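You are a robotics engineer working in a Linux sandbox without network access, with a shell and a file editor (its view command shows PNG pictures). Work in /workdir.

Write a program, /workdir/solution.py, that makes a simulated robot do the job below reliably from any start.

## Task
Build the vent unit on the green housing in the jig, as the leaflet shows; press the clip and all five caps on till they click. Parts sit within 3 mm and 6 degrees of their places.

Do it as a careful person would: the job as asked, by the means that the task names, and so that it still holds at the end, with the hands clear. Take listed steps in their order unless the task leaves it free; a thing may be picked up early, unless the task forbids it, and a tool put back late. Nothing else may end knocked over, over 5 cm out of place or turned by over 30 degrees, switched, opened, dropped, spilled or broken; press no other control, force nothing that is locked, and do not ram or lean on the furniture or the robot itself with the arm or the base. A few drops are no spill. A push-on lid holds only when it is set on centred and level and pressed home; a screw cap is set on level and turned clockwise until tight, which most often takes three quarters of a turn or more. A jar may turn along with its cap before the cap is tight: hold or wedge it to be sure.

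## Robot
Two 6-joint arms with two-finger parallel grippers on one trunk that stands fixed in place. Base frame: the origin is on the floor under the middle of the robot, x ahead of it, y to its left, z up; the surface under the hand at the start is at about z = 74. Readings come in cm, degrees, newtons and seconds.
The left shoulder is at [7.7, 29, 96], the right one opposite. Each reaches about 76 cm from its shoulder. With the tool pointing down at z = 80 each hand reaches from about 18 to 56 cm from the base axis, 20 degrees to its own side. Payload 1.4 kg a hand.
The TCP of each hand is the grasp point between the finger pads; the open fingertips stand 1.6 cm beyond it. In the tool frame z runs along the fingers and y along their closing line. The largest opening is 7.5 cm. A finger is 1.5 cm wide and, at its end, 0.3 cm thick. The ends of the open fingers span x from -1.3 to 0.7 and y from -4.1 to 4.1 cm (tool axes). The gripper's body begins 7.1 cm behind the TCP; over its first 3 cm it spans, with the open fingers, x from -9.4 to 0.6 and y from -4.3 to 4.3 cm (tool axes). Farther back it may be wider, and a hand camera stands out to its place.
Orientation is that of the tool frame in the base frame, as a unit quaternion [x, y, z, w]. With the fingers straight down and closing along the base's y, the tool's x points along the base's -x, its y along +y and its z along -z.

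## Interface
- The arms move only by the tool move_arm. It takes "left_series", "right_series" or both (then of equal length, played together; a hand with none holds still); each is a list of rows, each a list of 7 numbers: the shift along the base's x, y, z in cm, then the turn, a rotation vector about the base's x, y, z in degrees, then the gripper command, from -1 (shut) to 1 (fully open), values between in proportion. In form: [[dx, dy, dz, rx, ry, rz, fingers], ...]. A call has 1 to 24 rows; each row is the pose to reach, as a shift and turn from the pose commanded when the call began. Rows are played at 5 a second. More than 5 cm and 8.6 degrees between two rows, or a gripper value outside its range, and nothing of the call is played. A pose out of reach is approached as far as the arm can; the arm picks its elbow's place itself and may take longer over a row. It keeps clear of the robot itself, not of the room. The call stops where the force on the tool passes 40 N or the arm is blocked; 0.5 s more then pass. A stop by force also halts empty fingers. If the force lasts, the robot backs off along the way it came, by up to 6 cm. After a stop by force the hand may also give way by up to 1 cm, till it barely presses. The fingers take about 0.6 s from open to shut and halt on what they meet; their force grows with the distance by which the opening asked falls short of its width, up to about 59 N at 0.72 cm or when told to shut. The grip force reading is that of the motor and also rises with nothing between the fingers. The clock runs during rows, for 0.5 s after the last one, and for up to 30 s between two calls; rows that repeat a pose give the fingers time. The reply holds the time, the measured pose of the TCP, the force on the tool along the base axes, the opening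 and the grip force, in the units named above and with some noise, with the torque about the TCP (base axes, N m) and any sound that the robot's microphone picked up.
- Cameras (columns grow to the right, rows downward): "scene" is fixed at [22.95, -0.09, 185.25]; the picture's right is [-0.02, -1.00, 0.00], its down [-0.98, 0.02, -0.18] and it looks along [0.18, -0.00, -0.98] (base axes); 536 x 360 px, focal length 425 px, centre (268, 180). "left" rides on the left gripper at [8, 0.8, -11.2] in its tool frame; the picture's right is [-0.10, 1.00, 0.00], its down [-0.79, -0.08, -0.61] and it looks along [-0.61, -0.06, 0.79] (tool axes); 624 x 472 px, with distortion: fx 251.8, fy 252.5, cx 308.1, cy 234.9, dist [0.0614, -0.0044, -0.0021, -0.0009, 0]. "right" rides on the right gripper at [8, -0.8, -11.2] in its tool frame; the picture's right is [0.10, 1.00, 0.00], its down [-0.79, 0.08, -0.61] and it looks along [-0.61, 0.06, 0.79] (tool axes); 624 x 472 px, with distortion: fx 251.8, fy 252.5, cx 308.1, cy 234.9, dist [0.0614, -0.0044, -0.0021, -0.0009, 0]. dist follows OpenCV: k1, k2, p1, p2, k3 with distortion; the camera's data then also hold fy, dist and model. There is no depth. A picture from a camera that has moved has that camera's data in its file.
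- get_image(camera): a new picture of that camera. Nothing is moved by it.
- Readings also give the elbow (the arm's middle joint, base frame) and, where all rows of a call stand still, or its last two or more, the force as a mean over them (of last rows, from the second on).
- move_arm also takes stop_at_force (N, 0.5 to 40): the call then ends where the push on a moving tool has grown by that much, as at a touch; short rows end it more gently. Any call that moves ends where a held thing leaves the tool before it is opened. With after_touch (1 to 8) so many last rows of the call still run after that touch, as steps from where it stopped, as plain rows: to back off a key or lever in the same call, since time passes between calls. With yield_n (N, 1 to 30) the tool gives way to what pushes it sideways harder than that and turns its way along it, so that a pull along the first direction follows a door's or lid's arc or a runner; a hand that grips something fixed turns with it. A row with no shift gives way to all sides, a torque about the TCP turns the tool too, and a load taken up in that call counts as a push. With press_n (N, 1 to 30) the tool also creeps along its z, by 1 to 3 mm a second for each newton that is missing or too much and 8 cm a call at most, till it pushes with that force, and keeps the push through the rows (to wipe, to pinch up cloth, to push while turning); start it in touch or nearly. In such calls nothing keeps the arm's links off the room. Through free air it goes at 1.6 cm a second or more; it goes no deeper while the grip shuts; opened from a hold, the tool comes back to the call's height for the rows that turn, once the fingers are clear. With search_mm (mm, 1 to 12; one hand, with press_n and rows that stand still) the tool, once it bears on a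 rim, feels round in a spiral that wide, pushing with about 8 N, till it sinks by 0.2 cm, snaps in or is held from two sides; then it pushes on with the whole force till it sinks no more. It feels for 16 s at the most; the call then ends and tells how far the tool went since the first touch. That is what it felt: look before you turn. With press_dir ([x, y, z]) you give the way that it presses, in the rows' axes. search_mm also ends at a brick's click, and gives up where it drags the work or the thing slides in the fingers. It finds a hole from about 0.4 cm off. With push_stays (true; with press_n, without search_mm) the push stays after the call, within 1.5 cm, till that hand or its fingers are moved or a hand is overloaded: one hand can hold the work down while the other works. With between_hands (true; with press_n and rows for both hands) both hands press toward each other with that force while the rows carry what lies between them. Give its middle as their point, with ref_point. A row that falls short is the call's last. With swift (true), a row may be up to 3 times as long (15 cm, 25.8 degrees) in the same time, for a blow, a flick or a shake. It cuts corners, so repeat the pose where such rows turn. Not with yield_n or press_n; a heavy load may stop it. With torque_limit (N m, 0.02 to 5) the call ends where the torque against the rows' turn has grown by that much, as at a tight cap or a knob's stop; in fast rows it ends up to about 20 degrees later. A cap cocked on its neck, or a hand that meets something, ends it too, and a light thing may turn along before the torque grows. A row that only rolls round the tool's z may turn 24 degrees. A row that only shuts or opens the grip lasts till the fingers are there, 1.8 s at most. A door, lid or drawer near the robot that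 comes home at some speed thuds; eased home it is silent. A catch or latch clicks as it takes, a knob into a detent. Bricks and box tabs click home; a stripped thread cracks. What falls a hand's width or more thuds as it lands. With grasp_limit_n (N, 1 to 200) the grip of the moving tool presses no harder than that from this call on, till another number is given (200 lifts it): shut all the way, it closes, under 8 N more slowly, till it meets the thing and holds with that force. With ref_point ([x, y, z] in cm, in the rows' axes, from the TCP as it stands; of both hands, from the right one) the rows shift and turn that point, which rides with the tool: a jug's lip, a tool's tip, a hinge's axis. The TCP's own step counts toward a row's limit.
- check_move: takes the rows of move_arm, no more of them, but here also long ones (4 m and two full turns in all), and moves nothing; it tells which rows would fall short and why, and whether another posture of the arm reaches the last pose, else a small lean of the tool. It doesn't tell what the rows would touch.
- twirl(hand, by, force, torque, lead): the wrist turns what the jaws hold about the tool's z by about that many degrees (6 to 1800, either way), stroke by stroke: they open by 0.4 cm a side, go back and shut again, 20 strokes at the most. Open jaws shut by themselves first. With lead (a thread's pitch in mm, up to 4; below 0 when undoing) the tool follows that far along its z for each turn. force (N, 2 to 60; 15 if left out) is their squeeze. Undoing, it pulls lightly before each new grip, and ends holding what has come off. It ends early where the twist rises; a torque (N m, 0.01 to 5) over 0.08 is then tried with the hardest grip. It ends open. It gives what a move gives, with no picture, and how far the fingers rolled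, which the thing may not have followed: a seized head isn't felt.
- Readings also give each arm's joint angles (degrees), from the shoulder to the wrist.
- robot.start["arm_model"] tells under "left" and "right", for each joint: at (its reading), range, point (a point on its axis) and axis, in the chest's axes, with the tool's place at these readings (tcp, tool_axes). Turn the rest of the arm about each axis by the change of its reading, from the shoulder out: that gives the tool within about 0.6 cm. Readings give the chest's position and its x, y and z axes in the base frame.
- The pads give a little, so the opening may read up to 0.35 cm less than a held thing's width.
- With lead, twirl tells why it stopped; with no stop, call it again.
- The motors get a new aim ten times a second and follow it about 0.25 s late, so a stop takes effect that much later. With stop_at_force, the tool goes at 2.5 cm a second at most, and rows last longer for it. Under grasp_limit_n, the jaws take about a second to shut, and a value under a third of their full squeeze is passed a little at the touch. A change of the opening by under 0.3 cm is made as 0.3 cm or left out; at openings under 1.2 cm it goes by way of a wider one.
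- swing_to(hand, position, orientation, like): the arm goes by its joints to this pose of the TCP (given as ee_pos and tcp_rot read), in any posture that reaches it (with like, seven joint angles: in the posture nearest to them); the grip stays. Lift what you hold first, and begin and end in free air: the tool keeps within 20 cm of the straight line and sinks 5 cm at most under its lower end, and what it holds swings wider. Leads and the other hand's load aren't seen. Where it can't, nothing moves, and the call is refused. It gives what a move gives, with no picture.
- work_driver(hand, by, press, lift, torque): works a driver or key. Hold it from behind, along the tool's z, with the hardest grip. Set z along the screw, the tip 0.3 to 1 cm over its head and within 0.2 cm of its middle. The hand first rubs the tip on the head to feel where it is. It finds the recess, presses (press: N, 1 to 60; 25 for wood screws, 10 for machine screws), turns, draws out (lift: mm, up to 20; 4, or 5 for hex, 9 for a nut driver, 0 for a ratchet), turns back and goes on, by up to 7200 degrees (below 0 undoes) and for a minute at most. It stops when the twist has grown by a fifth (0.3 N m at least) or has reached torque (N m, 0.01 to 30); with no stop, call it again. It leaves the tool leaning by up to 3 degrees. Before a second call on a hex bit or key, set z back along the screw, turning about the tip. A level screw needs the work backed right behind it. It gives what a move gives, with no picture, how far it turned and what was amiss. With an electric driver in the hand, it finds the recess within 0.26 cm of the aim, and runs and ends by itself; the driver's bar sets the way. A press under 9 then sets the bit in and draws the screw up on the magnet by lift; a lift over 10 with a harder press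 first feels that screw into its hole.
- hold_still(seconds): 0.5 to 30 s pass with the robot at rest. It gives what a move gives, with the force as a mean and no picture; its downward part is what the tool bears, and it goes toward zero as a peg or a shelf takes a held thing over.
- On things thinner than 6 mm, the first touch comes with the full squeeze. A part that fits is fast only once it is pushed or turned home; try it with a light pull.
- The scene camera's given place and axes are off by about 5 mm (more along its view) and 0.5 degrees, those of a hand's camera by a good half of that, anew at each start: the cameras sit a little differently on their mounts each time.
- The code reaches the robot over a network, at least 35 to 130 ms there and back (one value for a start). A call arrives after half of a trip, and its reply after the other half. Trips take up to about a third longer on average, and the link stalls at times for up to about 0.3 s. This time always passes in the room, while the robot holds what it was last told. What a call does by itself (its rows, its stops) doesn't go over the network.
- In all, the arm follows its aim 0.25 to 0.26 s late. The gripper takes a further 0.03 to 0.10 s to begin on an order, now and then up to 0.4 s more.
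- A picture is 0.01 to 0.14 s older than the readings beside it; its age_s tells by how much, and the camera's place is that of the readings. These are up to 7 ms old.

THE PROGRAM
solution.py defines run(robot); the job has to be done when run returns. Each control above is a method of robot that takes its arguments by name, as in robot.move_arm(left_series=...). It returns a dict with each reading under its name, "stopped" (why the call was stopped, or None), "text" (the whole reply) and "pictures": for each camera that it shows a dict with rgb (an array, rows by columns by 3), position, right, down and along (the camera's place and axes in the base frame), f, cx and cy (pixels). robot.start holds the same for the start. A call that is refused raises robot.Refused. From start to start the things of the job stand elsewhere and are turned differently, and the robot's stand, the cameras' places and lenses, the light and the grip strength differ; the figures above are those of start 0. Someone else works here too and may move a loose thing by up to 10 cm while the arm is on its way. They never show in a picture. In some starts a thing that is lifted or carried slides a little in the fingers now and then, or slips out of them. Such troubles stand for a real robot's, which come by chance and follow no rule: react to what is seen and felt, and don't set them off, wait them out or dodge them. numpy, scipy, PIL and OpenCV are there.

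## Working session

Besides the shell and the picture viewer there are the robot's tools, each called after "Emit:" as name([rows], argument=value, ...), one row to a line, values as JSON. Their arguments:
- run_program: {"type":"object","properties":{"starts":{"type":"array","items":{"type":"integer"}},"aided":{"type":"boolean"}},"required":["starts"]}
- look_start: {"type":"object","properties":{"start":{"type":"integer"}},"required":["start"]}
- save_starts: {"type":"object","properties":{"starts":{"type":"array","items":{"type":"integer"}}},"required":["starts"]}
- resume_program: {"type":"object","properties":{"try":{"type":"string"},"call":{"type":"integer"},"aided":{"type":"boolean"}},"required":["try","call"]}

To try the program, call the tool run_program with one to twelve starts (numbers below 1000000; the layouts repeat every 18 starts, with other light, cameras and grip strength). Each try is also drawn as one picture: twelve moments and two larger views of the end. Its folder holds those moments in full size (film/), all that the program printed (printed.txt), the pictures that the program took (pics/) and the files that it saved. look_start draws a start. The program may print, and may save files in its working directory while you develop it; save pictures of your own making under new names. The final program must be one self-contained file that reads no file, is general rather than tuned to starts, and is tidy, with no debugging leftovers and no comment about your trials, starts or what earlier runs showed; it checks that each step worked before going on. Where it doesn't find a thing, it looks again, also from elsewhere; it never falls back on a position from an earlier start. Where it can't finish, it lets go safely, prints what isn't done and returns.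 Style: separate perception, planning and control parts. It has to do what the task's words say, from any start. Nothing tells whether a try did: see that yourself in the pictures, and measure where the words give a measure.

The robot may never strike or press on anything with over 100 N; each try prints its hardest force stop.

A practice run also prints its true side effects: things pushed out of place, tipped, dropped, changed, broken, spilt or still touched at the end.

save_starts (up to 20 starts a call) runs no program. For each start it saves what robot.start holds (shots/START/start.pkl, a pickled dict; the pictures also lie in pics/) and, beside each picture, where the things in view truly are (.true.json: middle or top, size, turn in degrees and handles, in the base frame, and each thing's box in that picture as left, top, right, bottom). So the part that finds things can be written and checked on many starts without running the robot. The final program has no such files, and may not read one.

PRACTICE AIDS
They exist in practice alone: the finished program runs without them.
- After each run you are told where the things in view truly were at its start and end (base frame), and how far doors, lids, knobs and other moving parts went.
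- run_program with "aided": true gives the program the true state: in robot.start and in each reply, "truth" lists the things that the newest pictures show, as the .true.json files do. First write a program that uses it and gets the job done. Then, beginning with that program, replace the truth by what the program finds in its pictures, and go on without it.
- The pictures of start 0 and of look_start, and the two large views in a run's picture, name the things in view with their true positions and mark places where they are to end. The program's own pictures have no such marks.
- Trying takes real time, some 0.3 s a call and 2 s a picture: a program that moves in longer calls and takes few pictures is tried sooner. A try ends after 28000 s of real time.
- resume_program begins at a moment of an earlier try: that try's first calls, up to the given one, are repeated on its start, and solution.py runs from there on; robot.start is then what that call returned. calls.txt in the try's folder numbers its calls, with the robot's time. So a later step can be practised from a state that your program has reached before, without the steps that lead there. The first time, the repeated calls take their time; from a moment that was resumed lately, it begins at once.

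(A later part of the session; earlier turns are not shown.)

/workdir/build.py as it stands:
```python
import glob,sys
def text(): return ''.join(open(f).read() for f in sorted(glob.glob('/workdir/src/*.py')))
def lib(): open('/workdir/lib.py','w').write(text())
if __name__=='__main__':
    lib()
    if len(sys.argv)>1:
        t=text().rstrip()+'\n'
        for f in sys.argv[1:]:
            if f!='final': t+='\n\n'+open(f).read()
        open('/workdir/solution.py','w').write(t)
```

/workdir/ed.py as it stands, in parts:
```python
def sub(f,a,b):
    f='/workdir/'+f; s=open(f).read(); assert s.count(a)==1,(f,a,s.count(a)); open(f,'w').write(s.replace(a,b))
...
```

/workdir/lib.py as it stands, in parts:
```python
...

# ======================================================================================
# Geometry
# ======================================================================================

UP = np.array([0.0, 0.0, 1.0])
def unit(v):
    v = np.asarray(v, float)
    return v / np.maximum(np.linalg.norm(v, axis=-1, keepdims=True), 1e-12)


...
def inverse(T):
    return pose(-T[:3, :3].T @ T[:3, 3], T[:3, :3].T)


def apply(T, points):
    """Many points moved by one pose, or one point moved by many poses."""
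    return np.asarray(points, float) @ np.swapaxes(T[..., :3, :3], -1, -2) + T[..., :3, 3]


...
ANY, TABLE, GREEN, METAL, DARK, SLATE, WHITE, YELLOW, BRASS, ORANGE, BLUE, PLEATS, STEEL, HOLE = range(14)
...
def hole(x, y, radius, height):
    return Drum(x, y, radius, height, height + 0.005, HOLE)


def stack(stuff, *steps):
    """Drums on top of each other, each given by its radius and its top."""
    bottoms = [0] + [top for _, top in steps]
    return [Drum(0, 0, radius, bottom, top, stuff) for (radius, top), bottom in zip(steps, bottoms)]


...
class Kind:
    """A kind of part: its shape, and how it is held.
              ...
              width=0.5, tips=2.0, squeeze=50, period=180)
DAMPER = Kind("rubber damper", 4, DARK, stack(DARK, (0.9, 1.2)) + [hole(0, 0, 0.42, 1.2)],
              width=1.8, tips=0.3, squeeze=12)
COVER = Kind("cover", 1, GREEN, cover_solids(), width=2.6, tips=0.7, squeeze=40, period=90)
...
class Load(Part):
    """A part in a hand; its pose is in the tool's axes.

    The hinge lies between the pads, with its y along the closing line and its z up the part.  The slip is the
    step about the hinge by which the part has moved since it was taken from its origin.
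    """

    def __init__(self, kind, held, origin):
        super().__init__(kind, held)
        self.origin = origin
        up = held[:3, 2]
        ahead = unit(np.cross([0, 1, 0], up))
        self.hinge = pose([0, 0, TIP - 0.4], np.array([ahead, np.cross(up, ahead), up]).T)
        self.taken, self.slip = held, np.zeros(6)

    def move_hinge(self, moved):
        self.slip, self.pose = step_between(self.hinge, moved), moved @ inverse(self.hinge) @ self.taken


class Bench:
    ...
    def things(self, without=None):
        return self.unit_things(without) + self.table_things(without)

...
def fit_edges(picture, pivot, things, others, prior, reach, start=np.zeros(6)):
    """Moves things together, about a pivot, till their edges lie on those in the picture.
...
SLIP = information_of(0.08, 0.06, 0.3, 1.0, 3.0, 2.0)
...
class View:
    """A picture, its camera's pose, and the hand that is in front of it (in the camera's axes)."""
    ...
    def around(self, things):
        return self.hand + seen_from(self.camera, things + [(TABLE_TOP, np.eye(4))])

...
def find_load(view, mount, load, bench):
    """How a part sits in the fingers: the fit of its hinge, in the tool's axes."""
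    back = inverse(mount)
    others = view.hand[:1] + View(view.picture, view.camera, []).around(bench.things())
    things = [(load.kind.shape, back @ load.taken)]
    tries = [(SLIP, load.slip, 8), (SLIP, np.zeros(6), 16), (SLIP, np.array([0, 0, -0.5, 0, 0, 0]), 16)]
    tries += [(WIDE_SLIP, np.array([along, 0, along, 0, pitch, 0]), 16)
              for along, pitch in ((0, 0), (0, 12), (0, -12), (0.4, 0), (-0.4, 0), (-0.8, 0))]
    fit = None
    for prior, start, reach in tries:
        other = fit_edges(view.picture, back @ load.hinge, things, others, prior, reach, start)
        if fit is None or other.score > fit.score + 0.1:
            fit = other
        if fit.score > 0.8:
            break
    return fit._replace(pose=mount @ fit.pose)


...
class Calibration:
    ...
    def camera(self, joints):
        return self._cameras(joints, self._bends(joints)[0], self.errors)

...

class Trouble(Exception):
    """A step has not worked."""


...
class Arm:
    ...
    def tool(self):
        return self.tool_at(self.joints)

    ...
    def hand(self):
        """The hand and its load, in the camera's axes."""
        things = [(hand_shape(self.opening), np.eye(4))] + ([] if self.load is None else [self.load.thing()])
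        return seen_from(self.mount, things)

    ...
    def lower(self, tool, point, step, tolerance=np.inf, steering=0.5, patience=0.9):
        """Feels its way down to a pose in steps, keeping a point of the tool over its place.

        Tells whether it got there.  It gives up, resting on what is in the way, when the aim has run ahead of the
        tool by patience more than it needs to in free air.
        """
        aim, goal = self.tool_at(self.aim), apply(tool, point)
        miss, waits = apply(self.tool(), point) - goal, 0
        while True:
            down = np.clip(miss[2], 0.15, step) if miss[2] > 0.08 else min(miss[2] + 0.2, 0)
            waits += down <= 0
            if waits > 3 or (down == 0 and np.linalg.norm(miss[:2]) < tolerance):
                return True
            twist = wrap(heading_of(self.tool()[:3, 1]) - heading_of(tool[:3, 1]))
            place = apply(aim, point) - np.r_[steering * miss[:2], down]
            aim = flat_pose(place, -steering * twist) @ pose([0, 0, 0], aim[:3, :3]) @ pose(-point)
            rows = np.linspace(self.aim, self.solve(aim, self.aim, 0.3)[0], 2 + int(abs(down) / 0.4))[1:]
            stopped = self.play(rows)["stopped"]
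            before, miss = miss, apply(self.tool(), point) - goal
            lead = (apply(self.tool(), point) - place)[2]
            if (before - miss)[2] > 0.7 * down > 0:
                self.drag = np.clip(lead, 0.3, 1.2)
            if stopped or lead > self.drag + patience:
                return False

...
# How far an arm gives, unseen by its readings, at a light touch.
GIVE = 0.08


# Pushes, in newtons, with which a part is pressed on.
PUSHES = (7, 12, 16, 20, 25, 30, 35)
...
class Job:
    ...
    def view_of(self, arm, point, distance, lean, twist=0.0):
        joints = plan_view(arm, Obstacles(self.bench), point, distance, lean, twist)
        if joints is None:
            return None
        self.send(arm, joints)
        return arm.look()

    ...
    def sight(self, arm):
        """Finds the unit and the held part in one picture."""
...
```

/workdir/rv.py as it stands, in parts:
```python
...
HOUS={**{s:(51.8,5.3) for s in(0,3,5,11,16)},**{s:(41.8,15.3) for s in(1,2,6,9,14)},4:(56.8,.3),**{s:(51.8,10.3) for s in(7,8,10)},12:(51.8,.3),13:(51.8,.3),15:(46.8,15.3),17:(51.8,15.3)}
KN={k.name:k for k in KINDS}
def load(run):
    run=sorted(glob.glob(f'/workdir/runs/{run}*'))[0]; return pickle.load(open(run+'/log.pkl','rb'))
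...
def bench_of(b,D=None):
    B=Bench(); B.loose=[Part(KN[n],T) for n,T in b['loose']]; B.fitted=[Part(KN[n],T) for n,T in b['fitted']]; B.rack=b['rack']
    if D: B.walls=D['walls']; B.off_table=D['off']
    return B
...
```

View /workdir/v/m.png

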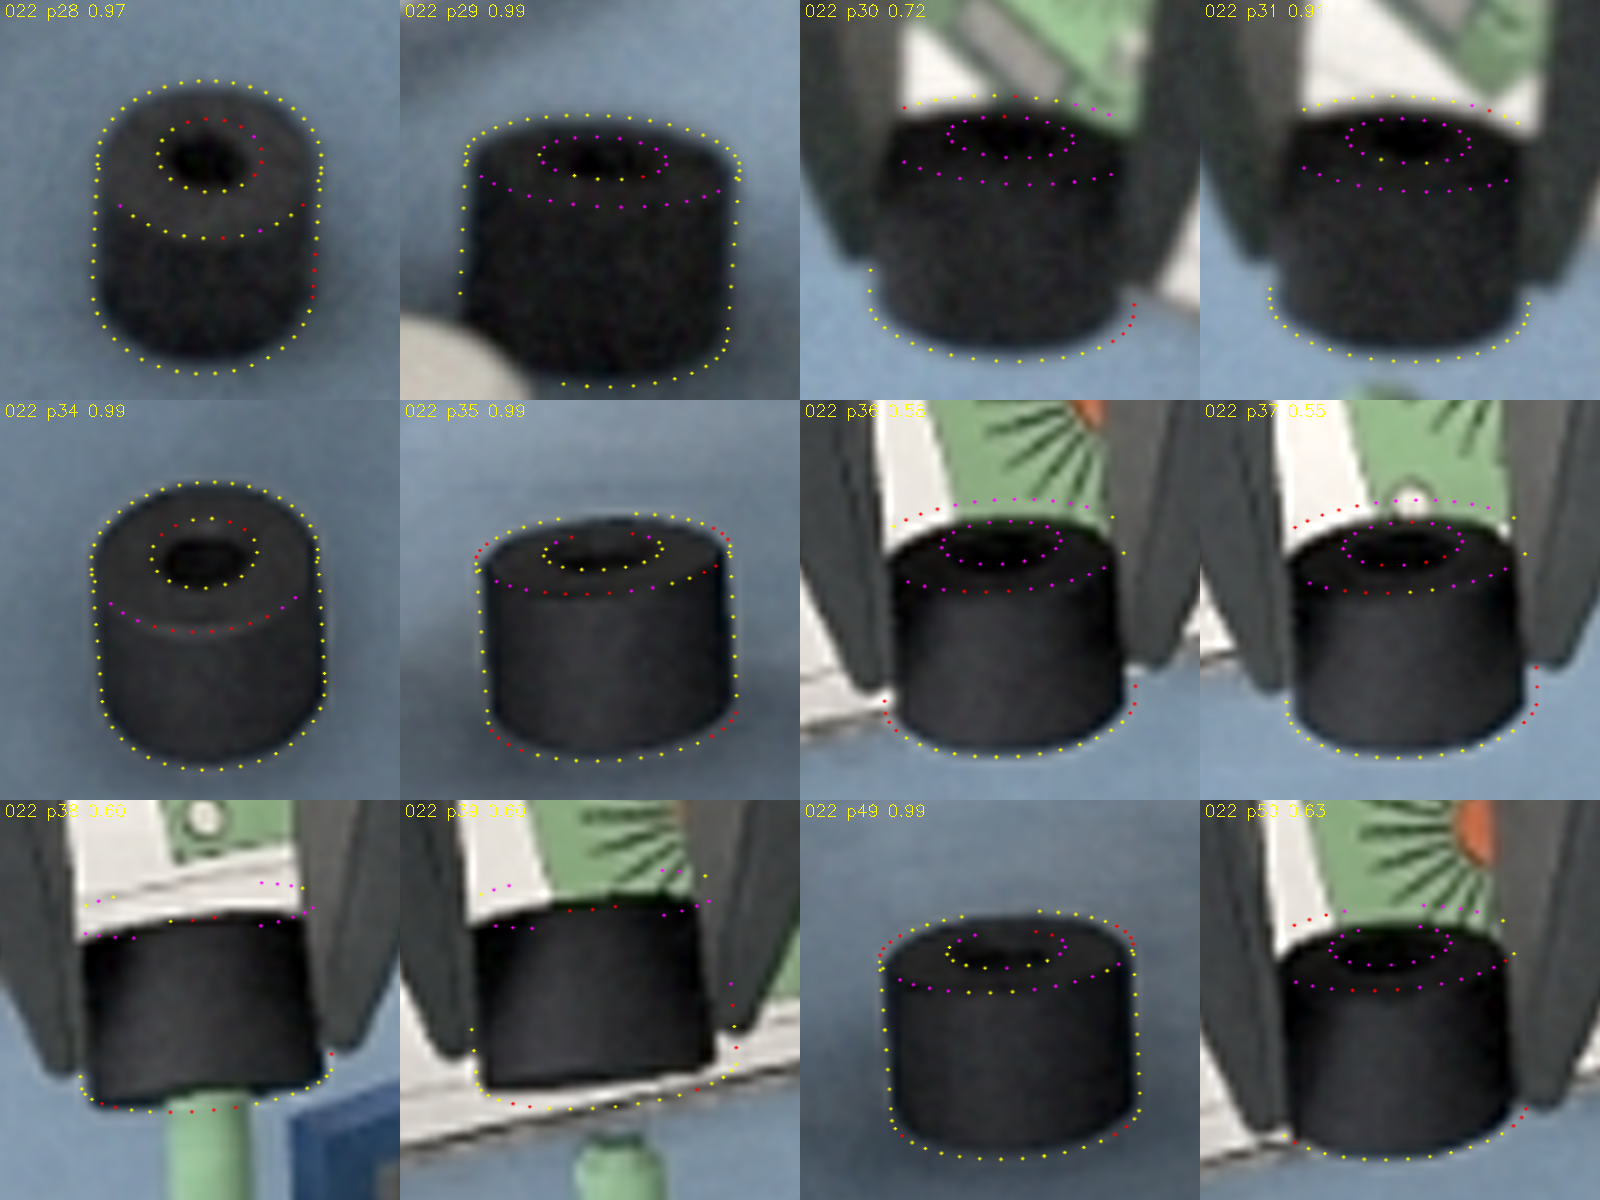

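```bash
cd /workdir && cat t27.py; cat dv.py | head -30; ls runs; python3 - <<'E'
from rv import *
D=load('022'); print(D['views'][36]['truth'][:3])
E
```

```text
"""refit all logged pictures of runs with the present code"""
from rv import *
import lib
for run in sys.argv[1:]:
    D=load(run); out={}
    for v in D['views']:
        n=v['n']; B=bench_of(v['bench'],D); fs=[f for f in D['fits'] if f['n']==n]; view=view_of(v,False)
        if v['load']:
            k=KN[v['load'][0]]; L=Load(k,v['taken'],None); L.move_hinge(v['load'][1]@inverse(v['taken'])@L.hinge)
            f=find_load(view,v['mount'],L,B); out.setdefault('load '+k.name,[]).append('%.2f/%.2f'%(f.support,f.score))
            L.move_hinge(f.pose); view=View(view.picture,view.camera,seen_from(v['mount'],[(hand_shape(v['opening']),np.eye(4)),L.thing()]))
            g=find_camera(view,B,1); out.setdefault('anchor '+k.name,[]).append(g.support); out.setdefault('anchor dz '+k.name,[]).append((g.pose@inverse(v['mount'])@L.pose-view.camera@inverse(v['mount'])@L.pose)[2,3])
        elif len(fs)==1 and fs[0]['name'] in KN and B.loose_of(KN[fs[0]['name']]):
            k=KN[fs[0]['name']]; P=view.camera@fs[0]['pose']; p=min(B.loose_of(k),key=lambda p:gap_between(p.pose,P))
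            f=view.fit(k.shape,p.pose,information_of(.8,.8,.25,.3,.3,3),B.things(p),16); out.setdefault('measure '+k.name,[]).append('%.2f/%.2f'%(f.support,f.score))
    for k in sorted(out):
        if not k.startswith('anchor'): print(run[-2:],k,*out[k])
import build; build.lib()
from lib import *
from mont import *
import pickle,time
np.set_printoptions(precision=2,suppress=True,linewidth=170)
def draw(pic,edges_list,s=3,crop=True,pad=25,found=False):
    im=gam(np.ascontiguousarray(pic.rgb[...,::-1]).astype(np.uint8)); im=cv2.resize(im,None,fx=s,fy=s,interpolation=cv2.INTER_CUBIC); A=[]
    for e in edges_list:
        if not len(e.points): continue
        uv=pic.lens.project(e.points); m=e.misses(np.eye(4)); A.append(uv)
        for p,w,r in zip(e.pixels if found else uv,e.weights,m):
            c=(0,255,255) if w>.2 and abs(r)<.6 else (0,0,255) if w>.2 else (255,0,255)
            cv2.circle(im,tuple(int(v) for v in np.round(((p+.5)*s-.5)*8)),8,c,-1,cv2.LINE_AA,3)
    if crop and A:
        A=np.vstack(A); lo=np.maximum(A.min(0)-pad,0).astype(int)*s; hi=(A.max(0)+pad).astype(int)*s; im=im[lo[1]:hi[1],lo[0]:hi[0]]
    return cv2.rotate(im,cv2.ROTATE_180)
def nominal_mount(start,h):
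    ch=Chain(start,h); return inverse(ch.forward(ch.home))@Picture(start['pictures'][h]).given
002_start1
003_start0
004_start0
004_start1
005_start1
006_start0
007_start0
008_start0
009_start0
009_start6
010_start0
011_start0
012_start2
013_start0
014_start0
015_start2
016_start2
017_start2
018_start2
019_start2
020_start2
021_start18
021_start22
022_start22
[{'name': 'brass bush', 'centre': [56.8, 0.3, 76.4], 'size': [2.0, 2.0, 2.5], 'yaw': 9.0, 'tilt': 0, 'foot_top_z': [75.2, 77.7]}, {'name': 'fan wheel', 'centre': [56.9, 0.3, 76.6], 'size': [8.4, 8.4, 2.2], 'yaw': -70.0, 'tilt': 0, 'foot_top_z': [75.5, 77.7]}, {'name': 'pleated filter', 'centre': [56.8, -6.1, 76.9], 'size': [8.4, 0.5, 3.5], 'yaw': 0.0, 'tilt': 0, 'foot_top_z': [75.2, 78.7]}]
```

```bash
cd /workdir && cat > t28.py <<'E'
"""in-hand depth: believed, by size, against truth"""
from rv import *
import lib
TN={'filter':'pleated filter','cover':'slotted vent cover'}
CZ={'brass bush':1.24,'fan wheel':1.09,'spindle clip':.465,'filter':1.75,'rubber damper':.6,'cover':1.03,'corner cap':.685,'dust cap':.735}
def sightfit(view,mount,L,B,sd,swell):
    back=inverse(mount); others=view.hand[:1]+View(view.picture,view.camera,[]).around(B.things())
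    s=np.r_[unit(L.hinge[:3,:3].T@(L.taken-mount)[:3,3]),0,0,0]
    prior=np.linalg.inv(np.linalg.inv(SLIP)+sd**2*np.outer(s,s)); lib.SWELL=swell
    f=fit_edges(view.picture,back@L.hinge,[(L.kind.shape,back@L.taken)],others,prior,8,L.slip); lib.SWELL=.3
    return f
for run in sys.argv[1:]:
    D=load(run); H=np.array(HOUS[int(glob.glob(f'runs/{run}*')[0].split('start')[1])%18]+(74,))
    for v in D['views']:
        if not v['load'] or not v['truth'] or v['anchored'] is v['camera']: continue
        k=KN[v['load'][0]]; B=bench_of(v['bench'],D); view=view_of(v); tool=view.camera@inverse(v['mount'])
        L=Load(k,v['taken'],None); L.move_hinge(v['load'][1]@inverse(v['taken'])@L.hinge)
        c=lambda L: apply(tool@L.pose,CZ[k.name]*UP)
        T=[t for t in v['truth'] if TN.get(k.name,k.name)==t['name']]
        if not T: continue
        t=min(T,key=lambda t:np.linalg.norm(np.array(t['centre'])-H-c(L))); P=np.array(t['centre'])-H
        if np.linalg.norm(P-c(L))>1.5 or c(L)[2]<6.3: continue
        s=unit(P-view.camera[:3,3]); e0=c(L)-P; out=[]
        for sd,sw in ((0,.3),(.3,.3),(2,.01)):
            f=sightfit(view,v['mount'],L,B,sd,sw); M=Load(k,v['taken'],None); M.move_hinge(v['mount']@f.pose); e=c(M)-P
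            out.append('%5.2f %.2f (%.2f/%.2f)'%(e@s,np.linalg.norm(e-s*(e@s)),f.support,f.score))
        print(run[:3]+run[-2:],'p%-3d'%v['n'],v['side'][0],k.name[-6:].ljust(6),'elev %2.0f tilt %2d'%(np.degrees(np.arcsin(-s[2])),t['tilt']),'believed %5.2f %.2f'%(e0@s,np.linalg.norm(e0-s*(e0@s))),'|',' | '.join(out))
E
python3 t28.py 019 021_start18 021_start22 022 | awk '{k=$1 $3 $4; if(k!=p || n<1){print; n=(k!=p)?0:n+1} else n++; p=k}' | head -80
```

```text
01919 p3   l filter elev 51 tilt  1 believed  0.01 0.16 | -0.03 0.08 (0.97/0.98) | -0.01 0.08 (0.99/1.00) | -0.01 0.08 (0.99/1.00)
01919 p9   l filter elev 52 tilt  0 believed -0.11 0.07 | -0.02 0.08 (0.99/0.97) |  0.01 0.09 (0.99/0.97) |  0.03 0.09 (0.99/0.98)
01919 p15  l damper elev 57 tilt  1 believed -0.14 0.09 | -0.04 0.09 (0.98/0.63) |  0.09 0.09 (0.98/0.64) |  0.28 0.09 (0.89/0.61)
01919 p16  l damper elev 60 tilt  1 believed -0.03 0.10 | -0.03 0.10 (0.98/0.66) |  0.12 0.10 (0.98/0.66) |  0.35 0.10 (0.98/0.61)
01919 p29  r damper elev 45 tilt  1 believed -0.22 0.10 | -0.16 0.09 (0.89/0.96) |  0.13 0.09 (0.98/0.98) |  0.51 0.09 (0.94/0.96)
01919 p30  r damper elev 43 tilt  1 believed -0.17 0.08 | -0.16 0.07 (0.83/0.95) |  0.10 0.07 (0.98/0.98) |  0.44 0.07 (0.98/0.98)
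01919 p43  l cover  elev 56 tilt  1 believed -0.11 0.13 | -0.14 0.07 (0.97/0.94) | -0.13 0.07 (0.97/0.94) | -0.13 0.07 (0.97/0.94)
01919 p44  l cover  elev 57 tilt  1 believed -0.10 0.08 | -0.10 0.07 (0.97/0.93) | -0.10 0.07 (0.97/0.93) | -0.10 0.07 (0.97/0.93)
01919 p49  l er cap elev 52 tilt  1 believed -0.02 0.15 |  0.09 0.07 (0.91/0.97) |  0.14 0.07 (0.91/0.97) |  0.26 0.07 (0.92/0.97)
01919 p50  l er cap elev 52 tilt  0 believed  0.04 0.06 |  0.04 0.06 (0.98/1.00) |  0.09 0.06 (0.98/1.00) |  0.20 0.06 (0.98/1.00)
01919 p63  r er cap elev 44 tilt  1 believed -0.18 0.09 | -0.19 0.09 (0.88/0.90) | -0.15 0.09 (0.89/0.94) | -0.13 0.09 (0.88/0.90)
01919 p64  r er cap elev 45 tilt  1 believed -0.14 0.10 | -0.12 0.10 (0.74/0.87) | -0.04 0.10 (0.92/0.97) |  0.29 0.07 (0.93/0.97)
01919 p77  l st cap elev 44 tilt  1 believed -0.23 0.06 | -0.13 0.05 (0.86/0.93) |  0.05 0.05 (0.89/0.94) |  0.16 0.05 (0.92/0.96)
01919 p78  l st cap elev 44 tilt  0 believed -0.06 0.06 | -0.05 0.07 (0.88/0.95) |  0.13 0.07 (0.90/0.95) |  0.22 0.07 (0.91/0.96)
02118 p20  r s bush elev 31 tilt  1 believed -0.03 0.04 | -0.01 0.03 (0.92/0.84) |  0.11 0.03 (0.87/0.84) |  0.13 0.03 (0.89/0.84)
02118 p26  r  wheel elev 26 tilt  0 believed  0.01 0.15 |  0.05 0.09 (0.96/0.99) |  0.04 0.09 (0.96/0.99) |  0.01 0.10 (0.95/0.98)
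02122 p25  r s bush elev 32 tilt  0 believed  0.10 0.09 |  0.10 0.07 (0.88/0.76) |  0.15 0.07 (0.88/0.79) |  0.15 0.07 (0.88/0.80)
02122 p31  r  wheel elev 32 tilt  1 believed  0.10 0.12 |  0.12 0.06 (0.87/0.90) |  0.11 0.06 (0.85/0.90) |  0.08 0.06 (0.85/0.88)
02122 p37  r e clip elev 25 tilt  0 believed  0.02 0.04 |  0.02 0.04 (0.98/1.00) |  0.04 0.04 (0.98/1.00) |  0.08 0.04 (0.98/1.00)
02122 p42  l filter elev 20 tilt 17 believed  0.12 0.17 |  0.16 0.06 (0.78/0.97) |  0.13 0.07 (0.74/0.95) |  0.10 0.07 (0.74/0.95)
02122 p70  l filter elev 18 tilt 20 believed -0.01 0.07 | -0.01 0.07 (0.71/0.81) | -0.02 0.07 (0.71/0.81) | -0.02 0.07 (0.71/0.80)
02222 p3   l filter elev 19 tilt 17 believed -0.12 0.03 | -0.11 0.01 (0.98/1.00) | -0.06 0.01 (0.98/1.00) | -0.02 0.02 (0.98/1.00)
02222 p4   l filter elev 15 tilt 18 believed -0.12 0.03 | -0.12 0.04 (0.98/1.00) | -0.07 0.03 (0.98/1.00) | -0.05 0.04 (0.98/1.00)
02222 p30  r damper elev 21 tilt  0 believed  0.13 0.08 |  0.17 0.03 (0.72/0.43) |  0.39 0.02 (0.67/0.44) |  0.78 0.01 (0.66/0.44)
02222 p31  r damper elev 21 tilt  0 believed  0.12 0.11 |  0.16 0.06 (0.90/0.51) |  0.38 0.07 (0.91/0.52) |  0.73 0.07 (0.91/0.52)
02222 p36  l damper elev 21 tilt  0 believed -0.43 0.09 | -0.44 0.04 (0.58/0.40) | -0.11 0.06 (0.68/0.51) |  0.60 0.07 (0.67/0.49)
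02222 p37  l damper elev 21 tilt  0 believed -0.38 0.04 | -0.38 0.05 (0.55/0.41) | -0.04 0.01 (0.70/0.58) |  0.62 0.00 (0.71/0.59)
```

```bash
cd /workdir && for r in 021_start22 021_start18 020_start2 019_start2; do echo "## $r"; grep -E "=== seat|gate|down|stir|press|touch|seated|table|cost" runs/$r/notes.txt | cut -c1-130 | awk '/=== seat (3|4|5|6)$/{skip=1} /=== seat (0|1|2|7|8|9|1[0-6])$/{skip=0} !skip' | grep -v "=== seat" | head -75; done
```

```text
## 021_start22
[c36 p16 t70] brass bush cost 5.1 [-20.55 -10.32] -> [0.   0.   1.18] tilt 0
[c47 p17 t115]   table True 0.24
[c52 p19 t124] brass bush cost 5.0 [-20.68 -10.5 ] -> [0.   0.   1.18] tilt 0
[c62 p20 t138]   table True 0.24
[c67 p22 t147] brass bush cost 5.0 [-20.67 -10.52] -> [0.   0.   1.18] tilt 0
[c77 p23 t161]   table True 0.27
[c93 p26 t185]   gate True [ 0.01  0.04  4.57  0.04 -0.01  0.04]
[c104 p26 t196]   down [ 0.08  0.17  1.39  0.45 -0.33 -0.27] 0.43
[c105 p27 t196]   seated: in-hand error [0.14 0.08 0.36] camera at [-10.08  -6.96   8.75]
[c109 p28 t202] fan wheel cost 5.1 [  6.41 -26.07] -> [0.   0.   1.43] tilt 0
[c130 p32 t228]   gate True [ 0.03 -0.02  3.96  0.11 -0.55  0.27]
[c140 p32 t238]   down [ 0.26  0.14  1.3   0.43 -0.96  0.31] 0.30
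[c141 p33 t238]   seated: in-hand error [0.17 0.01 0.03] camera at [-9.91 -7.15  8.14]
[c145 p34 t244] spindle clip cost 6.1 [-15.27  -4.2 ] -> [0.  0.  3.7] tilt 0
[c156 p35 t263]   table True -0.03
[c173 p38 t284]   gate True [ 0.   -0.01  4.47  0.02 -0.02 -0.03]
[c177 p38 t288]   down [ 0.08  0.02  4.12  0.06 -0.05 -0.08] 0.32
[c180 p38 t292]   press False [-0.15  0.17  4.08  0.05  0.23  0.16] 1.70
[c181 p38 t298]   stir [-0.15  0.04  3.79 -0.03  0.27  0.26]
[c182 p38 t299]   down [-0.13  0.07  3.73 -0.02  0.25  0.27] 0.32
[c186 p38 t305]   press True [-0.12  0.14  3.79  0.1   0.05  0.32] 1.70
[c187 p39 t305]   seated: in-hand error [ 0.01 -0.01  0.06] camera at [-11.63  -5.41   6.72]
## 021_start18
[c39 p17 t67] brass bush cost 4.8 [-16.66   3.56] -> [0.   0.   1.18] tilt 0
[c49 p18 t110]   table True 0.22
[c66 p21 t129]   gate True [-0.03 -0.01  4.36  0.6  -0.17 -0.1 ]
[c76 p21 t138]   down [ 0.04  0.03  1.15  0.78 -0.27 -0.08] 0.44
[c77 p22 t138]   seated: in-hand error [0.12 0.1  0.02] camera at [-9.29 -8.79  8.93]
[c81 p23 t143] fan wheel cost 6.1 [ 13.55 -20.8 ] -> [0.   0.   1.43] tilt 0
[c101 p27 t165]   gate True [-0.01 -0.01  3.96 -0.02 -0.06 -0.04]
[c110 p27 t174]   down [ 0.13  0.02  1.35  0.29 -0.41 -0.1 ] 0.34
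[c111 p28 t174]   seated: in-hand error [0.14 0.06 0.03] camera at [-11.11  -7.32   7.19]
[c115 p29 t178] spindle clip cost 12.0 [13.96 -0.79] -> [-15.   9.   0.] tilt 0
[c125 p30 t192]   table True 0.27
[c130 p32 t199] spindle clip cost 12.0 [13.83 -0.52] -> [-15.   9.   0.] tilt 0
[c141 p33 t213]   table True 0.16
[c146 p35 t220] spindle clip cost 12.0 [13.91 -0.62] -> [-15.   9.   0.] tilt 0
[c156 p36 t234]   table True 0.30
[c161 p38 t242] spindle clip cost 12.1 [13.87 -0.5 ] -> [-15.   9.   0.] tilt 0
[c171 p39 t255]   table True 0.24
[c176 p41 t262] spindle clip cost 12.3 [13.92 -0.4 ] -> [-15.   9.   0.] tilt 0
[c186 p42 t275]   table True 0.27
[c192 p44 t284] spindle clip cost 12.1 [13.92 -0.54] -> [-15.   9.   0.] tilt 0
[c203 p45 t298]   table True 0.25
[c208 p47 t305] spindle clip cost 12.0 [13.88 -0.55] -> [-15.   9.   0.] tilt 0
[c219 p48 t319]   table True 0.20
[c225 p50 t327] spindle clip cost 12.2 [13.91 -0.48] -> [-15.   9.   0.] tilt 0
[c236 p51 t340]   table True 0.25
## 020_start2
[c558 p0 t0] corner cap cost 2.2 [-12.61 -13.06] -> [ 5.6  -5.6   5.07] tilt 0
[c568 p1 t728]   table True 0.29
[c583 p4 t744]   gate True [ 0.01  0.01  6.32 -0.21 -0.09 -0.11]
[c589 p4 t750]   down [ 0.05 -0.06  5.33 -0.28 -0.19 -0.08] 0.48
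[c593 p4 t755]   press True [-0.   -0.02  5.35 -0.37 -0.17 -0.05] 1.48
[c594 p5 t755]   seated: in-hand error [ 0.01 -0.01  0.29] camera at [-7.9  5.5 12.9]
[c597 p5 t759] corner cap cost 2.2 [ 11.88 -37.21] -> [-12. -15.   0.] tilt 0
[c609 p6 t779]   table True 0.28
[c628 p7 t803] corner cap cost 2.0 [-12.06 -14.97] -> [5.6  5.6  5.07] tilt 0
[c639 p8 t822]   table True 0.34
[c655 p11 t840]   gate True [-0.08  0.06  6.16 -0.05 -0.51 -0.09]
[c663 p11 t846]   down [ 0.19 -0.08  4.75 -0.16 -0.96 -0.08] 0.30
[c667 p11 t852]   press True [ 0.16 -0.05  4.77 -0.1  -1.   -0.08] 1.48
[c668 p12 t852]   seated: in-hand error [ 0.3  -0.02 -0.52] camera at [-8.03  2.19 12.97]
[c671 p12 t857] corner cap cost 2.8 [  6.49 -44.45] -> [-5.6  -5.6   5.07] tilt 0
[c682 p13 t873]   table True 0.37
[c700 p16 t893]   gate True [-0.04  0.    6.29  0.11 -0.36  0.01]
[c706 p16 t898]   down [ 0.02  0.07  5.22  0.21 -0.36 -0.12] 0.37
[c710 p16 t904]   press True [-0.02  0.03  5.21  0.34 -0.26 -0.12] 1.49
[c711 p17 t904]   seated: in-hand error [0.01 0.02 0.08] camera at [-4.5  -9.67 11.26]
[c714 p17 t909] corner cap cost 2.4 [ 13.86 -50.96] -> [-12. -15.   0.] tilt 0
[c724 p18 t923]   table True 0.37
[c742 p19 t946] corner cap cost 1.7 [-12.   -14.97] -> [-5.6   5.6   5.07] tilt 0
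[c753 p20 t965]   table True 0.33
[c774 p23 t987]   gate True [-0.07  0.03  6.25 -0.16 -0.27  0.04]
[c780 p23 t992]   down [ 0.09  0.01  5.06 -0.23 -0.57  0.12] 0.30
[c785 p23 t999]   press True [ 0.04 -0.04  5.08 -0.27 -0.34  0.1 ] 1.48
[c786 p24 t999]   seated: in-hand error [ 0.07 -0.03 -0.03] camera at [-7.38  3.57 13.39]
[c789 p24 t1003] dust cap cost 2.5 [ -6.71 -27.78] -> [0.   0.   5.85] tilt 0
[c799 p25 t1017]   table True 0.53
[c814 p28 t1035]   gate True [ 0.11 -0.02  6.9  -3.32 -4.54  0.09]
[c820 p28 t1040]   down [ 0.15 -0.02  5.7  -3.18 -4.83  0.03] 0.31
[c821 p29 t1040]   seated: in-hand error [ 0.11 -0.06 -0.07] camera at [-11.1    4.86  10.65]
## 019_start2
[c324 p12 t419] rubber damper cost 4.2 [-12.69 -18.56] -> [ 5.6  -5.6   3.61]
[c334 p13 t433]   table True 0.40
[c351 p16 t454]   gate True [-0.08  0.03  6.21 -0.09  0.01  0.04]
[c355 p16 t457]   down [ 0.03  0.05  5.66 -0.16 -0.11 -0.03] 0.30
[c356 p16 t462]   stir [-0.08  0.08  5.06 -0.11 -0.21 -0.05]
[c362 p16 t468]   down [ 0.03 -0.03  3.49 -0.11 -0.22 -0.04] 0.52
[c363 p17 t468]   seated: in-hand error [ 0.04 -0.03  0.09] camera at [-6.41 -4.26 13.81]
[c367 p18 t473] rubber damper cost 4.3 [-15.57 -30.51] -> [5.6  5.6  4.11]
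[c377 p19 t490]   table True 0.64
[c392 p22 t508]   gate True [-0.08 -0.03  6.29  0.5   0.38  0.07]
[c396 p22 t511]   down [ 0.15 -0.08  5.91  0.45  0.09  0.18] 0.30
[c397 p22 t517]   stir [ 0.17 -0.08  5.94 -0.26 -0.79  0.11]
[c398 p22 t517]   down [ 0.18 -0.08  5.93 -0.25 -0.77  0.12] 0.30
[c399 p22 t523]   stir [ 0.17 -0.13  5.93 -0.52 -0.78  0.11]
[c400 p22 t524]   down [ 0.18 -0.07  5.88 -0.53 -0.75  0.23] 0.30
[c401 p23 t524]   touch error -0.06
[c412 p24 t534]   gate True [-0.01  0.02  6.2  -0.64 -0.19 -0.21]
[c418 p24 t539]   down [ 0.06  0.02  4.07 -0.68 -0.35 -0.19] 0.31
[c419 p25 t539]   seated: in-hand error [ 0.02  0.06 -0.05] camera at [-5.61  8.14 12.42]
[c423 p26 t544] rubber damper cost 4.6 [ -1.01 -32.97] -> [-5.6  -5.6   3.61]
[c434 p27 t561]   table True 0.11
[c452 p30 t582]   gate True [-0.05 -0.01  6.    0.06 -0.29  0.03]
[c455 p30 t585]   down [ 0.04 -0.06  5.94  0.09 -0.31 -0.06] 0.30
[c456 p30 t590]   stir [-0.04 -0.19  4.96 -0.54  0.23 -0.1 ]
[c462 p30 t596]   down [ 0.03 -0.09  3.69  0.09 -0.24 -0.1 ] 0.39
[c463 p31 t596]   seated: in-hand error [ 0.07 -0.18  0.25] camera at [  4.64 -10.01  10.83]
[c467 p32 t601] rubber damper cost 6.6 [ -3.13 -44.13] -> [-5.6   5.6   4.11]
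[c477 p33 t617]   table True 0.41
[c495 p36 t640]   gate True [ 0.05  0.04  6.21 -1.58  1.27 -0.14]
[c497 p36 t642]   down [ 0.08  0.05  6.18 -1.47  1.23 -0.19] 0.30
[c498 p36 t647]   stir [ 0.31  0.26  6.21  0.9  -0.62 -0.2 ]
[c499 p36 t648]   down [ 0.31  0.26  6.17  0.87 -0.61 -0.2 ] 0.30
[c500 p36 t653]   stir [ 0.35  0.23  6.16  0.83 -0.59 -0.25]
[c501 p36 t654]   down [ 0.28  0.29  6.17  0.85 -0.63 -0.25] 0.30
[c502 p37 t654]   touch error -0.19
[c511 p38 t663]   gate True [ 0.02 -0.02  6.31 -0.17 -0.5   0.01]
[c521 p38 t671]   down [ 0.01  0.1   3.98 -0.12 -0.53  0.06] 0.45
[c522 p39 t671]   seated: in-hand error [ 0.    0.08 -0.12] camera at [ -8.02 -11.02   7.4 ]
[c526 p40 t676] cover cost 1.5 [-7.68 28.35] -> [0.   0.   4.81]
[c546 p44 t704]   gate True [ 0.01 -0.05  6.22  0.3  -0.1  -0.28]
[c553 p44 t710]   down [-0.02 -0.03  4.8  -0.   -0.32 -0.28] 0.30
[c554 p45 t710]   seated: in-hand error [-0.03  0.06  0.08] camera at [-7.48  3.77 13.59]
[c558 p46 t715] corner cap cost 2.2 [-12.61 -13.06] -> [ 5.6  -5.6   5.07]
[c568 p47 t728]   table True 0.30
[c584 p50 t746]   gate True [ 0.03 -0.01  6.31 -0.02 -0.42 -0.04]
[c590 p50 t751]   down [ 0.16 -0.02  5.15 -0.18 -0.7  -0.01] 0.35
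[c592 p50 t755]   press True [ 0.21 -0.02  5.12 -0.42 -1.17  0.12] 1.48
[c593 p51 t755]   seated: in-hand error [ 0.21 -0.01  0.07] camera at [-7.92  5.47 12.68]
[c597 p52 t759] corner cap cost 2.2 [ 11.88 -37.21] -> [-12. -15.   0.]
[c608 p53 t778]   table True 0.29
[c627 p54 t802] corner cap cost 2.0 [-11.94 -14.93] -> [5.6  5.6  5.07]
[c638 p55 t821]   table True 0.31
[c657 p58 t841]   gate True [-0.07 -0.01  6.18 -0.05 -0.14 -0.1 ]
[c661 p58 t844]   down [ 0.17 -0.06  5.77 -0.14 -0.43 -0.04] 0.30
[c662 p58 t850]   stir [-0.01  0.01  5.24  0.05 -0.28 -0.05]
[c665 p58 t852]   down [ 0.11  0.02  5.09 -0.03 -0.52 -0.02] 0.30
[c667 p58 t856]   press True [ 0.1   0.05  5.11 -0.07 -0.67  0.01] 1.46
[c668 p59 t856]   seated: in-hand error [0.11 0.01 0.  ] camera at [-7.72  2.21 13.56]
[c672 p60 t861] corner cap cost 2.8 [  6.49 -44.45] -> [-5.6  -5.6   5.07]
[c683 p61 t878]   table True 0.39
[c700 p64 t898]   gate True [ 0.04 -0.01  6.04 -0.29  0.05  0.05]
[c703 p64 t901]   down [ 0.04 -0.01  5.84 -0.31  0.07  0.06] 0.30
[c704 p64 t906]   stir [ 0.01 -0.06  5.32 -0.18 -0.11 -0.05]
[c707 p64 t909]   down [-0.03 -0.    5.24 -0.11 -0.18  0.04] 0.30
[c709 p64 t913]   press True [ 0.04 -0.06  5.21  0.44 -0.65 -0.24] 1.49
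[c710 p65 t913]   seated: in-hand error [-0.   -0.02  0.17] camera at [-4.67 -9.84 11.15]
[c714 p66 t918] corner cap cost 5.9 [ 13.86 -50.96] -> [-5.6   5.6   5.07]
[c724 p67 t932]   table True 0.48
[c742 p70 t952]   gate True [ 0.05  0.02  6.13  0.39  0.1  -0.03]
[c744 p70 t954]   down [ 0.06  0.25  6.13  0.83 -0.14  0.08] 0.30
[c745 p70 t959]   stir [ 0.34  0.37  6.15  1.34 -0.58  0.05]
[c746 p70 t960]   down [ 0.3   0.43  6.11  1.4  -0.61  0.09] 0.30
[c748 p70 t964]   press False [ 1.58  3.29  3.1   7.51 -3.82  0.4 ] 1.48
[c749 p70 t969]   stir [ 0.76  2.04  4.22  4.69 -2.22  0.42]
[c750 p70 t970]   down [ 0.76  2.04  4.22  4.69 -2.22  0.42] 0.30
```

```bash
cd /workdir && cat ed.py && cat > e1.py <<'E'
from ed import *
sub(B,'''DAMPER = Kind("rubber damper", 4, DARK, stack(DARK, (0.9, 1.2)) + [hole(0, 0, 0.42, 1.2)],
              width=1.8, tips=0.3, squeeze=12)''','''DAMPER = Kind("rubber damper", 4, DARK, stack(DARK, (0.87, 1.16)) + [hole(0, 0, 0.38, 1.16)],
              width=1.8, tips=0.3, squeeze=25)''')
sub(B,'''    step about the hinge by which the part has moved since it was taken from its origin.
''','''    step about the hinge by which the part has moved since it was taken from its origin.  The doubt is how far
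    it may be off along the camera's line of sight.
''')
sub(B,'''        self.taken, self.slip = held, np.zeros(6)
''','''        self.taken, self.slip, self.doubt = held, np.zeros(6), 0.25
''')
sub(W,'''    tries = [(SLIP, load.slip, 8),''','''    depth = np.r_[load.doubt * unit((load.taken - mount)[:3, 3]) @ load.hinge[:3, :3], 0, 0, 0]
    tries = [(SLIP, load.slip, 8),''')
sub(W,'''((0, 0), (0, 12), (0, -12), (0.4, 0), (-0.4, 0), (-0.8, 0))]''','''((0, 0), (0, 12), (0, -12), (0.4, 0), (-0.4, 0), (-0.8, 0), (0, 25), (0, -25))]''')
sub(W,'''    for prior, start, reach in tries:
''','''    for prior, start, reach in tries:
        prior = np.linalg.inv(np.linalg.inv(prior) + np.outer(depth, depth))
''')
sub(J,'GIVE = 0.08\n\n\n','GIVE = 0.03\n')
sub(C,'''            if stopped or lead > self.drag + patience:''','''            if stopped or lead > self.drag + patience or (not steering and np.linalg.norm(miss[:2]) > ASTRAY):''')
sub(C,'''class Trouble(Exception):''','''# A part that gets this far beside its place is sliding off what should guide it.
ASTRAY = 0.6


class Trouble(Exception):''')
sub(C,'''# ======================================================================================


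# A part''','''# ======================================================================================

# A part''')
E
python3 e1.py && python3 - <<'E'
import re
t=open('/workdir/t28.py').read()
t=t.replace("for sd,sw in ((0,.3),(.3,.3),(2,.01)):","for sd,sw in ((.25,.3),(.25,.2),(2,.01)):").replace("c(L)[2]<6.3","c(L)[2]<6.3 or t['tilt']>3 or not k.small")
open('/workdir/t28.py','w').write(t)
E
python3 t28.py 019 020 021_start18 021_start22 022 | awk '{k=$1 $3 $4; if(k!=p || n<7){print; n=(k!=p)?0:n+1} else n++; p=k}' | head -80
```

```text
def sub(f,a,b):
    f='/workdir/'+f; s=open(f).read(); assert s.count(a)==1,(f,a,s.count(a)); open(f,'w').write(s.replace(a,b))
def cut(f,a,b,new):
    f='/workdir/'+f; s=open(f).read(); i=s.index(a); j=s.index(b,i) if b else len(s); open(f,'w').write(s[:i]+new+s[j:])
A,B,V,W,K,P,C,J=['src/'+n+'.py' for n in('a_geom','b_shapes','c_vision','c_wfind','d_kinematics','e_plan','f_control','g_job')]
01919 p15  l damper elev 57 tilt  1 believed -0.14 0.09 | -0.15 0.08 (0.98/0.61) | -0.15 0.08 (0.98/0.61) | -0.16 0.08 (0.98/0.61)
01919 p16  l damper elev 60 tilt  1 believed -0.03 0.10 | -0.14 0.11 (0.98/0.64) | -0.14 0.11 (0.98/0.64) | -0.16 0.11 (0.98/0.64)
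01919 p21  l damper elev 51 tilt  1 believed -0.39 0.07 | -0.23 0.09 (0.90/0.81) | -0.22 0.09 (0.90/0.81) | -0.19 0.09 (0.90/0.82)
01919 p22  l damper elev 51 tilt  1 believed -0.10 0.11 | -0.18 0.09 (0.91/0.88) | -0.18 0.09 (0.91/0.88) | -0.15 0.09 (0.91/0.88)
01919 p23  l damper elev 49 tilt  2 believed -0.12 0.08 | -0.23 0.05 (0.98/0.81) | -0.22 0.05 (0.98/0.85) | -0.23 0.05 (0.98/0.83)
01919 p24  l damper elev 50 tilt  2 believed -0.07 0.08 | -0.13 0.07 (0.91/0.88) | -0.13 0.07 (0.91/0.88) | -0.15 0.06 (0.91/0.86)
01919 p29  r damper elev 45 tilt  1 believed -0.22 0.10 | -0.18 0.09 (0.98/0.98) | -0.15 0.09 (0.98/0.98) | -0.01 0.09 (0.98/0.98)
01919 p30  r damper elev 43 tilt  1 believed -0.17 0.08 | -0.22 0.07 (0.98/0.98) | -0.19 0.07 (0.98/0.98) | -0.09 0.07 (0.98/0.98)
01919 p35  r damper elev 28 tilt  2 believed -0.40 0.07 | -0.36 0.05 (0.98/0.73) | -0.34 0.05 (0.98/0.73) | -0.25 0.05 (0.98/0.73)
01919 p36  r damper elev 28 tilt  3 believed -0.38 0.10 | -0.35 0.08 (0.98/0.81) | -0.32 0.08 (0.98/0.82) | -0.17 0.08 (0.98/0.78)
01919 p49  l er cap elev 52 tilt  1 believed -0.02 0.15 |  0.13 0.07 (0.91/0.97) |  0.14 0.07 (0.91/0.97) |  0.26 0.07 (0.92/0.97)
01919 p50  l er cap elev 52 tilt  0 believed  0.04 0.06 |  0.07 0.06 (0.98/1.00) |  0.09 0.06 (0.98/1.00) |  0.20 0.06 (0.98/1.00)
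01919 p57  l er cap elev 57 tilt  1 believed -0.07 0.09 |  0.01 0.07 (0.71/0.88) |  0.03 0.07 (0.71/0.88) |  0.22 0.08 (0.90/0.94)
01919 p58  l er cap elev 58 tilt  0 believed  0.08 0.08 |  0.14 0.09 (0.80/0.91) |  0.16 0.09 (0.80/0.91) |  0.33 0.09 (0.81/0.91)
01919 p63  r er cap elev 44 tilt  1 believed -0.18 0.09 | -0.16 0.09 (0.88/0.90) | -0.15 0.09 (0.88/0.90) | -0.13 0.09 (0.88/0.90)
01919 p64  r er cap elev 45 tilt  1 believed -0.14 0.10 | -0.06 0.10 (0.80/0.90) | -0.04 0.10 (0.82/0.91) |  0.29 0.07 (0.93/0.97)
01919 p69  r er cap elev 28 tilt  1 believed -0.26 0.09 | -0.14 0.12 (0.93/0.92) | -0.11 0.12 (0.93/0.92) |  0.11 0.12 (0.92/0.94)
01919 p70  r er cap elev 27 tilt  1 believed -0.15 0.03 | -0.04 0.03 (0.99/1.00) | -0.01 0.03 (0.93/0.97) |  0.20 0.03 (0.99/1.00)
01919 p77  l st cap elev 44 tilt  1 believed -0.23 0.06 |  0.02 0.05 (0.89/0.94) |  0.05 0.05 (0.91/0.96) |  0.16 0.05 (0.92/0.96)
01919 p78  l st cap elev 44 tilt  0 believed -0.06 0.06 |  0.10 0.07 (0.90/0.95) |  0.15 0.07 (0.90/0.95) |  0.22 0.07 (0.91/0.96)
01919 p79  l st cap elev 44 tilt  0 believed -0.00 0.03 |  0.16 0.02 (0.92/0.96) |  0.20 0.02 (0.92/0.96) |  0.30 0.02 (0.93/0.97)
02020 p3   l er cap elev 51 tilt  1 believed -0.07 0.14 | -0.01 0.14 (0.87/0.93) |  0.01 0.14 (0.87/0.93) |  0.18 0.14 (0.89/0.93)
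02020 p4   l er cap elev 51 tilt  0 believed -0.05 0.09 | -0.02 0.09 (0.90/0.97) | -0.01 0.09 (0.90/0.97) |  0.11 0.09 (0.91/0.97)
02020 p10  l er cap elev 57 tilt  0 believed  0.23 0.14 |  0.31 0.12 (0.74/0.90) |  0.30 0.12 (0.74/0.90) |  0.24 0.12 (0.82/0.94)
02020 p11  l er cap elev 56 tilt  0 believed  0.43 0.20 |  0.39 0.20 (0.59/0.84) |  0.38 0.20 (0.59/0.84) |  0.27 0.20 (0.59/0.82)
02020 p15  r er cap elev 45 tilt  1 believed -0.05 0.16 |  0.04 0.08 (0.76/0.83) |  0.04 0.08 (0.76/0.83) |  0.06 0.08 (0.77/0.86)
02020 p16  r er cap elev 45 tilt  1 believed -0.04 0.05 | -0.03 0.06 (0.82/0.89) | -0.02 0.06 (0.82/0.89) |  0.07 0.05 (0.71/0.83)
02020 p22  l er cap elev 57 tilt  1 believed -0.05 0.06 |  0.09 0.03 (0.82/0.94) |  0.10 0.03 (0.82/0.94) |  0.19 0.03 (0.84/0.94)
02020 p23  l er cap elev 57 tilt  0 believed  0.14 0.07 |  0.18 0.07 (0.80/0.88) |  0.19 0.07 (0.80/0.88) |  0.29 0.07 (0.80/0.88)
02020 p27  l st cap elev 44 tilt  0 believed -0.41 0.31 | -0.24 0.10 (0.78/0.90) | -0.18 0.10 (0.78/0.90) |  0.21 0.07 (0.96/0.99)
02020 p29  l st cap elev 39 tilt  2 believed  0.13 0.15 | -0.03 0.14 (0.72/0.87) |  0.05 0.14 (0.74/0.88) |  0.38 0.14 (0.84/0.93)
02118 p20  r s bush elev 31 tilt  1 believed -0.03 0.04 |  0.09 0.03 (0.89/0.85) |  0.09 0.03 (0.89/0.85) |  0.13 0.03 (0.89/0.84)
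02122 p25  r s bush elev 32 tilt  0 believed  0.10 0.09 |  0.14 0.07 (0.88/0.79) |  0.14 0.07 (0.88/0.79) |  0.15 0.07 (0.88/0.80)
02122 p37  r e clip elev 25 tilt  0 believed  0.02 0.04 |  0.04 0.04 (0.98/1.00) |  0.04 0.04 (0.98/1.00) |  0.08 0.04 (0.98/1.00)
02222 p30  r damper elev 21 tilt  0 believed  0.13 0.08 |  0.20 0.03 (0.66/0.43) |  0.21 0.03 (0.66/0.43) |  0.30 0.03 (0.66/0.43)
02222 p31  r damper elev 21 tilt  0 believed  0.12 0.11 |  0.18 0.08 (0.85/0.50) |  0.18 0.08 (0.85/0.50) |  0.25 0.08 (0.85/0.50)
02222 p36  l damper elev 21 tilt  0 believed -0.43 0.09 | -0.29 0.05 (0.63/0.46) | -0.27 0.05 (0.63/0.46) |  0.04 0.05 (0.62/0.49)
02222 p37  l damper elev 21 tilt  0 believed -0.38 0.04 | -0.23 0.02 (0.67/0.57) | -0.20 0.02 (0.67/0.57) |  0.09 0.02 (0.66/0.61)
02222 p50  l damper elev 20 tilt  0 believed -0.62 0.03 | -0.50 0.05 (0.67/0.48) | -0.48 0.05 (0.69/0.49) | -0.17 0.05 (0.63/0.45)
02222 p51  l damper elev 19 tilt  1 believed -0.49 0.05 | -0.37 0.05 (0.68/0.46) | -0.36 0.06 (0.66/0.45) | -0.04 0.05 (0.66/0.47)
02222 p52  l damper elev 19 tilt  2 believed -0.47 0.08 | -0.34 0.02 (0.69/0.48) | -0.33 0.02 (0.66/0.47) |  0.05 0.03 (0.71/0.47)
02222 p53  l damper elev 19 tilt  3 believed -0.12 0.08 | -0.06 0.03 (0.72/0.47) | -0.05 0.03 (0.72/0.47) |  0.18 0.03 (0.74/0.51)
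02222 p55  l damper elev 20 tilt  2 believed -0.23 0.06 | -0.23 0.03 (0.76/0.61) | -0.23 0.03 (0.76/0.61) | -0.20 0.03 (0.73/0.55)
02222 p57  l damper elev 20 tilt  2 believed -0.20 0.05 | -0.19 0.05 (0.72/0.48) | -0.19 0.05 (0.72/0.48) | -0.13 0.05 (0.76/0.51)
```

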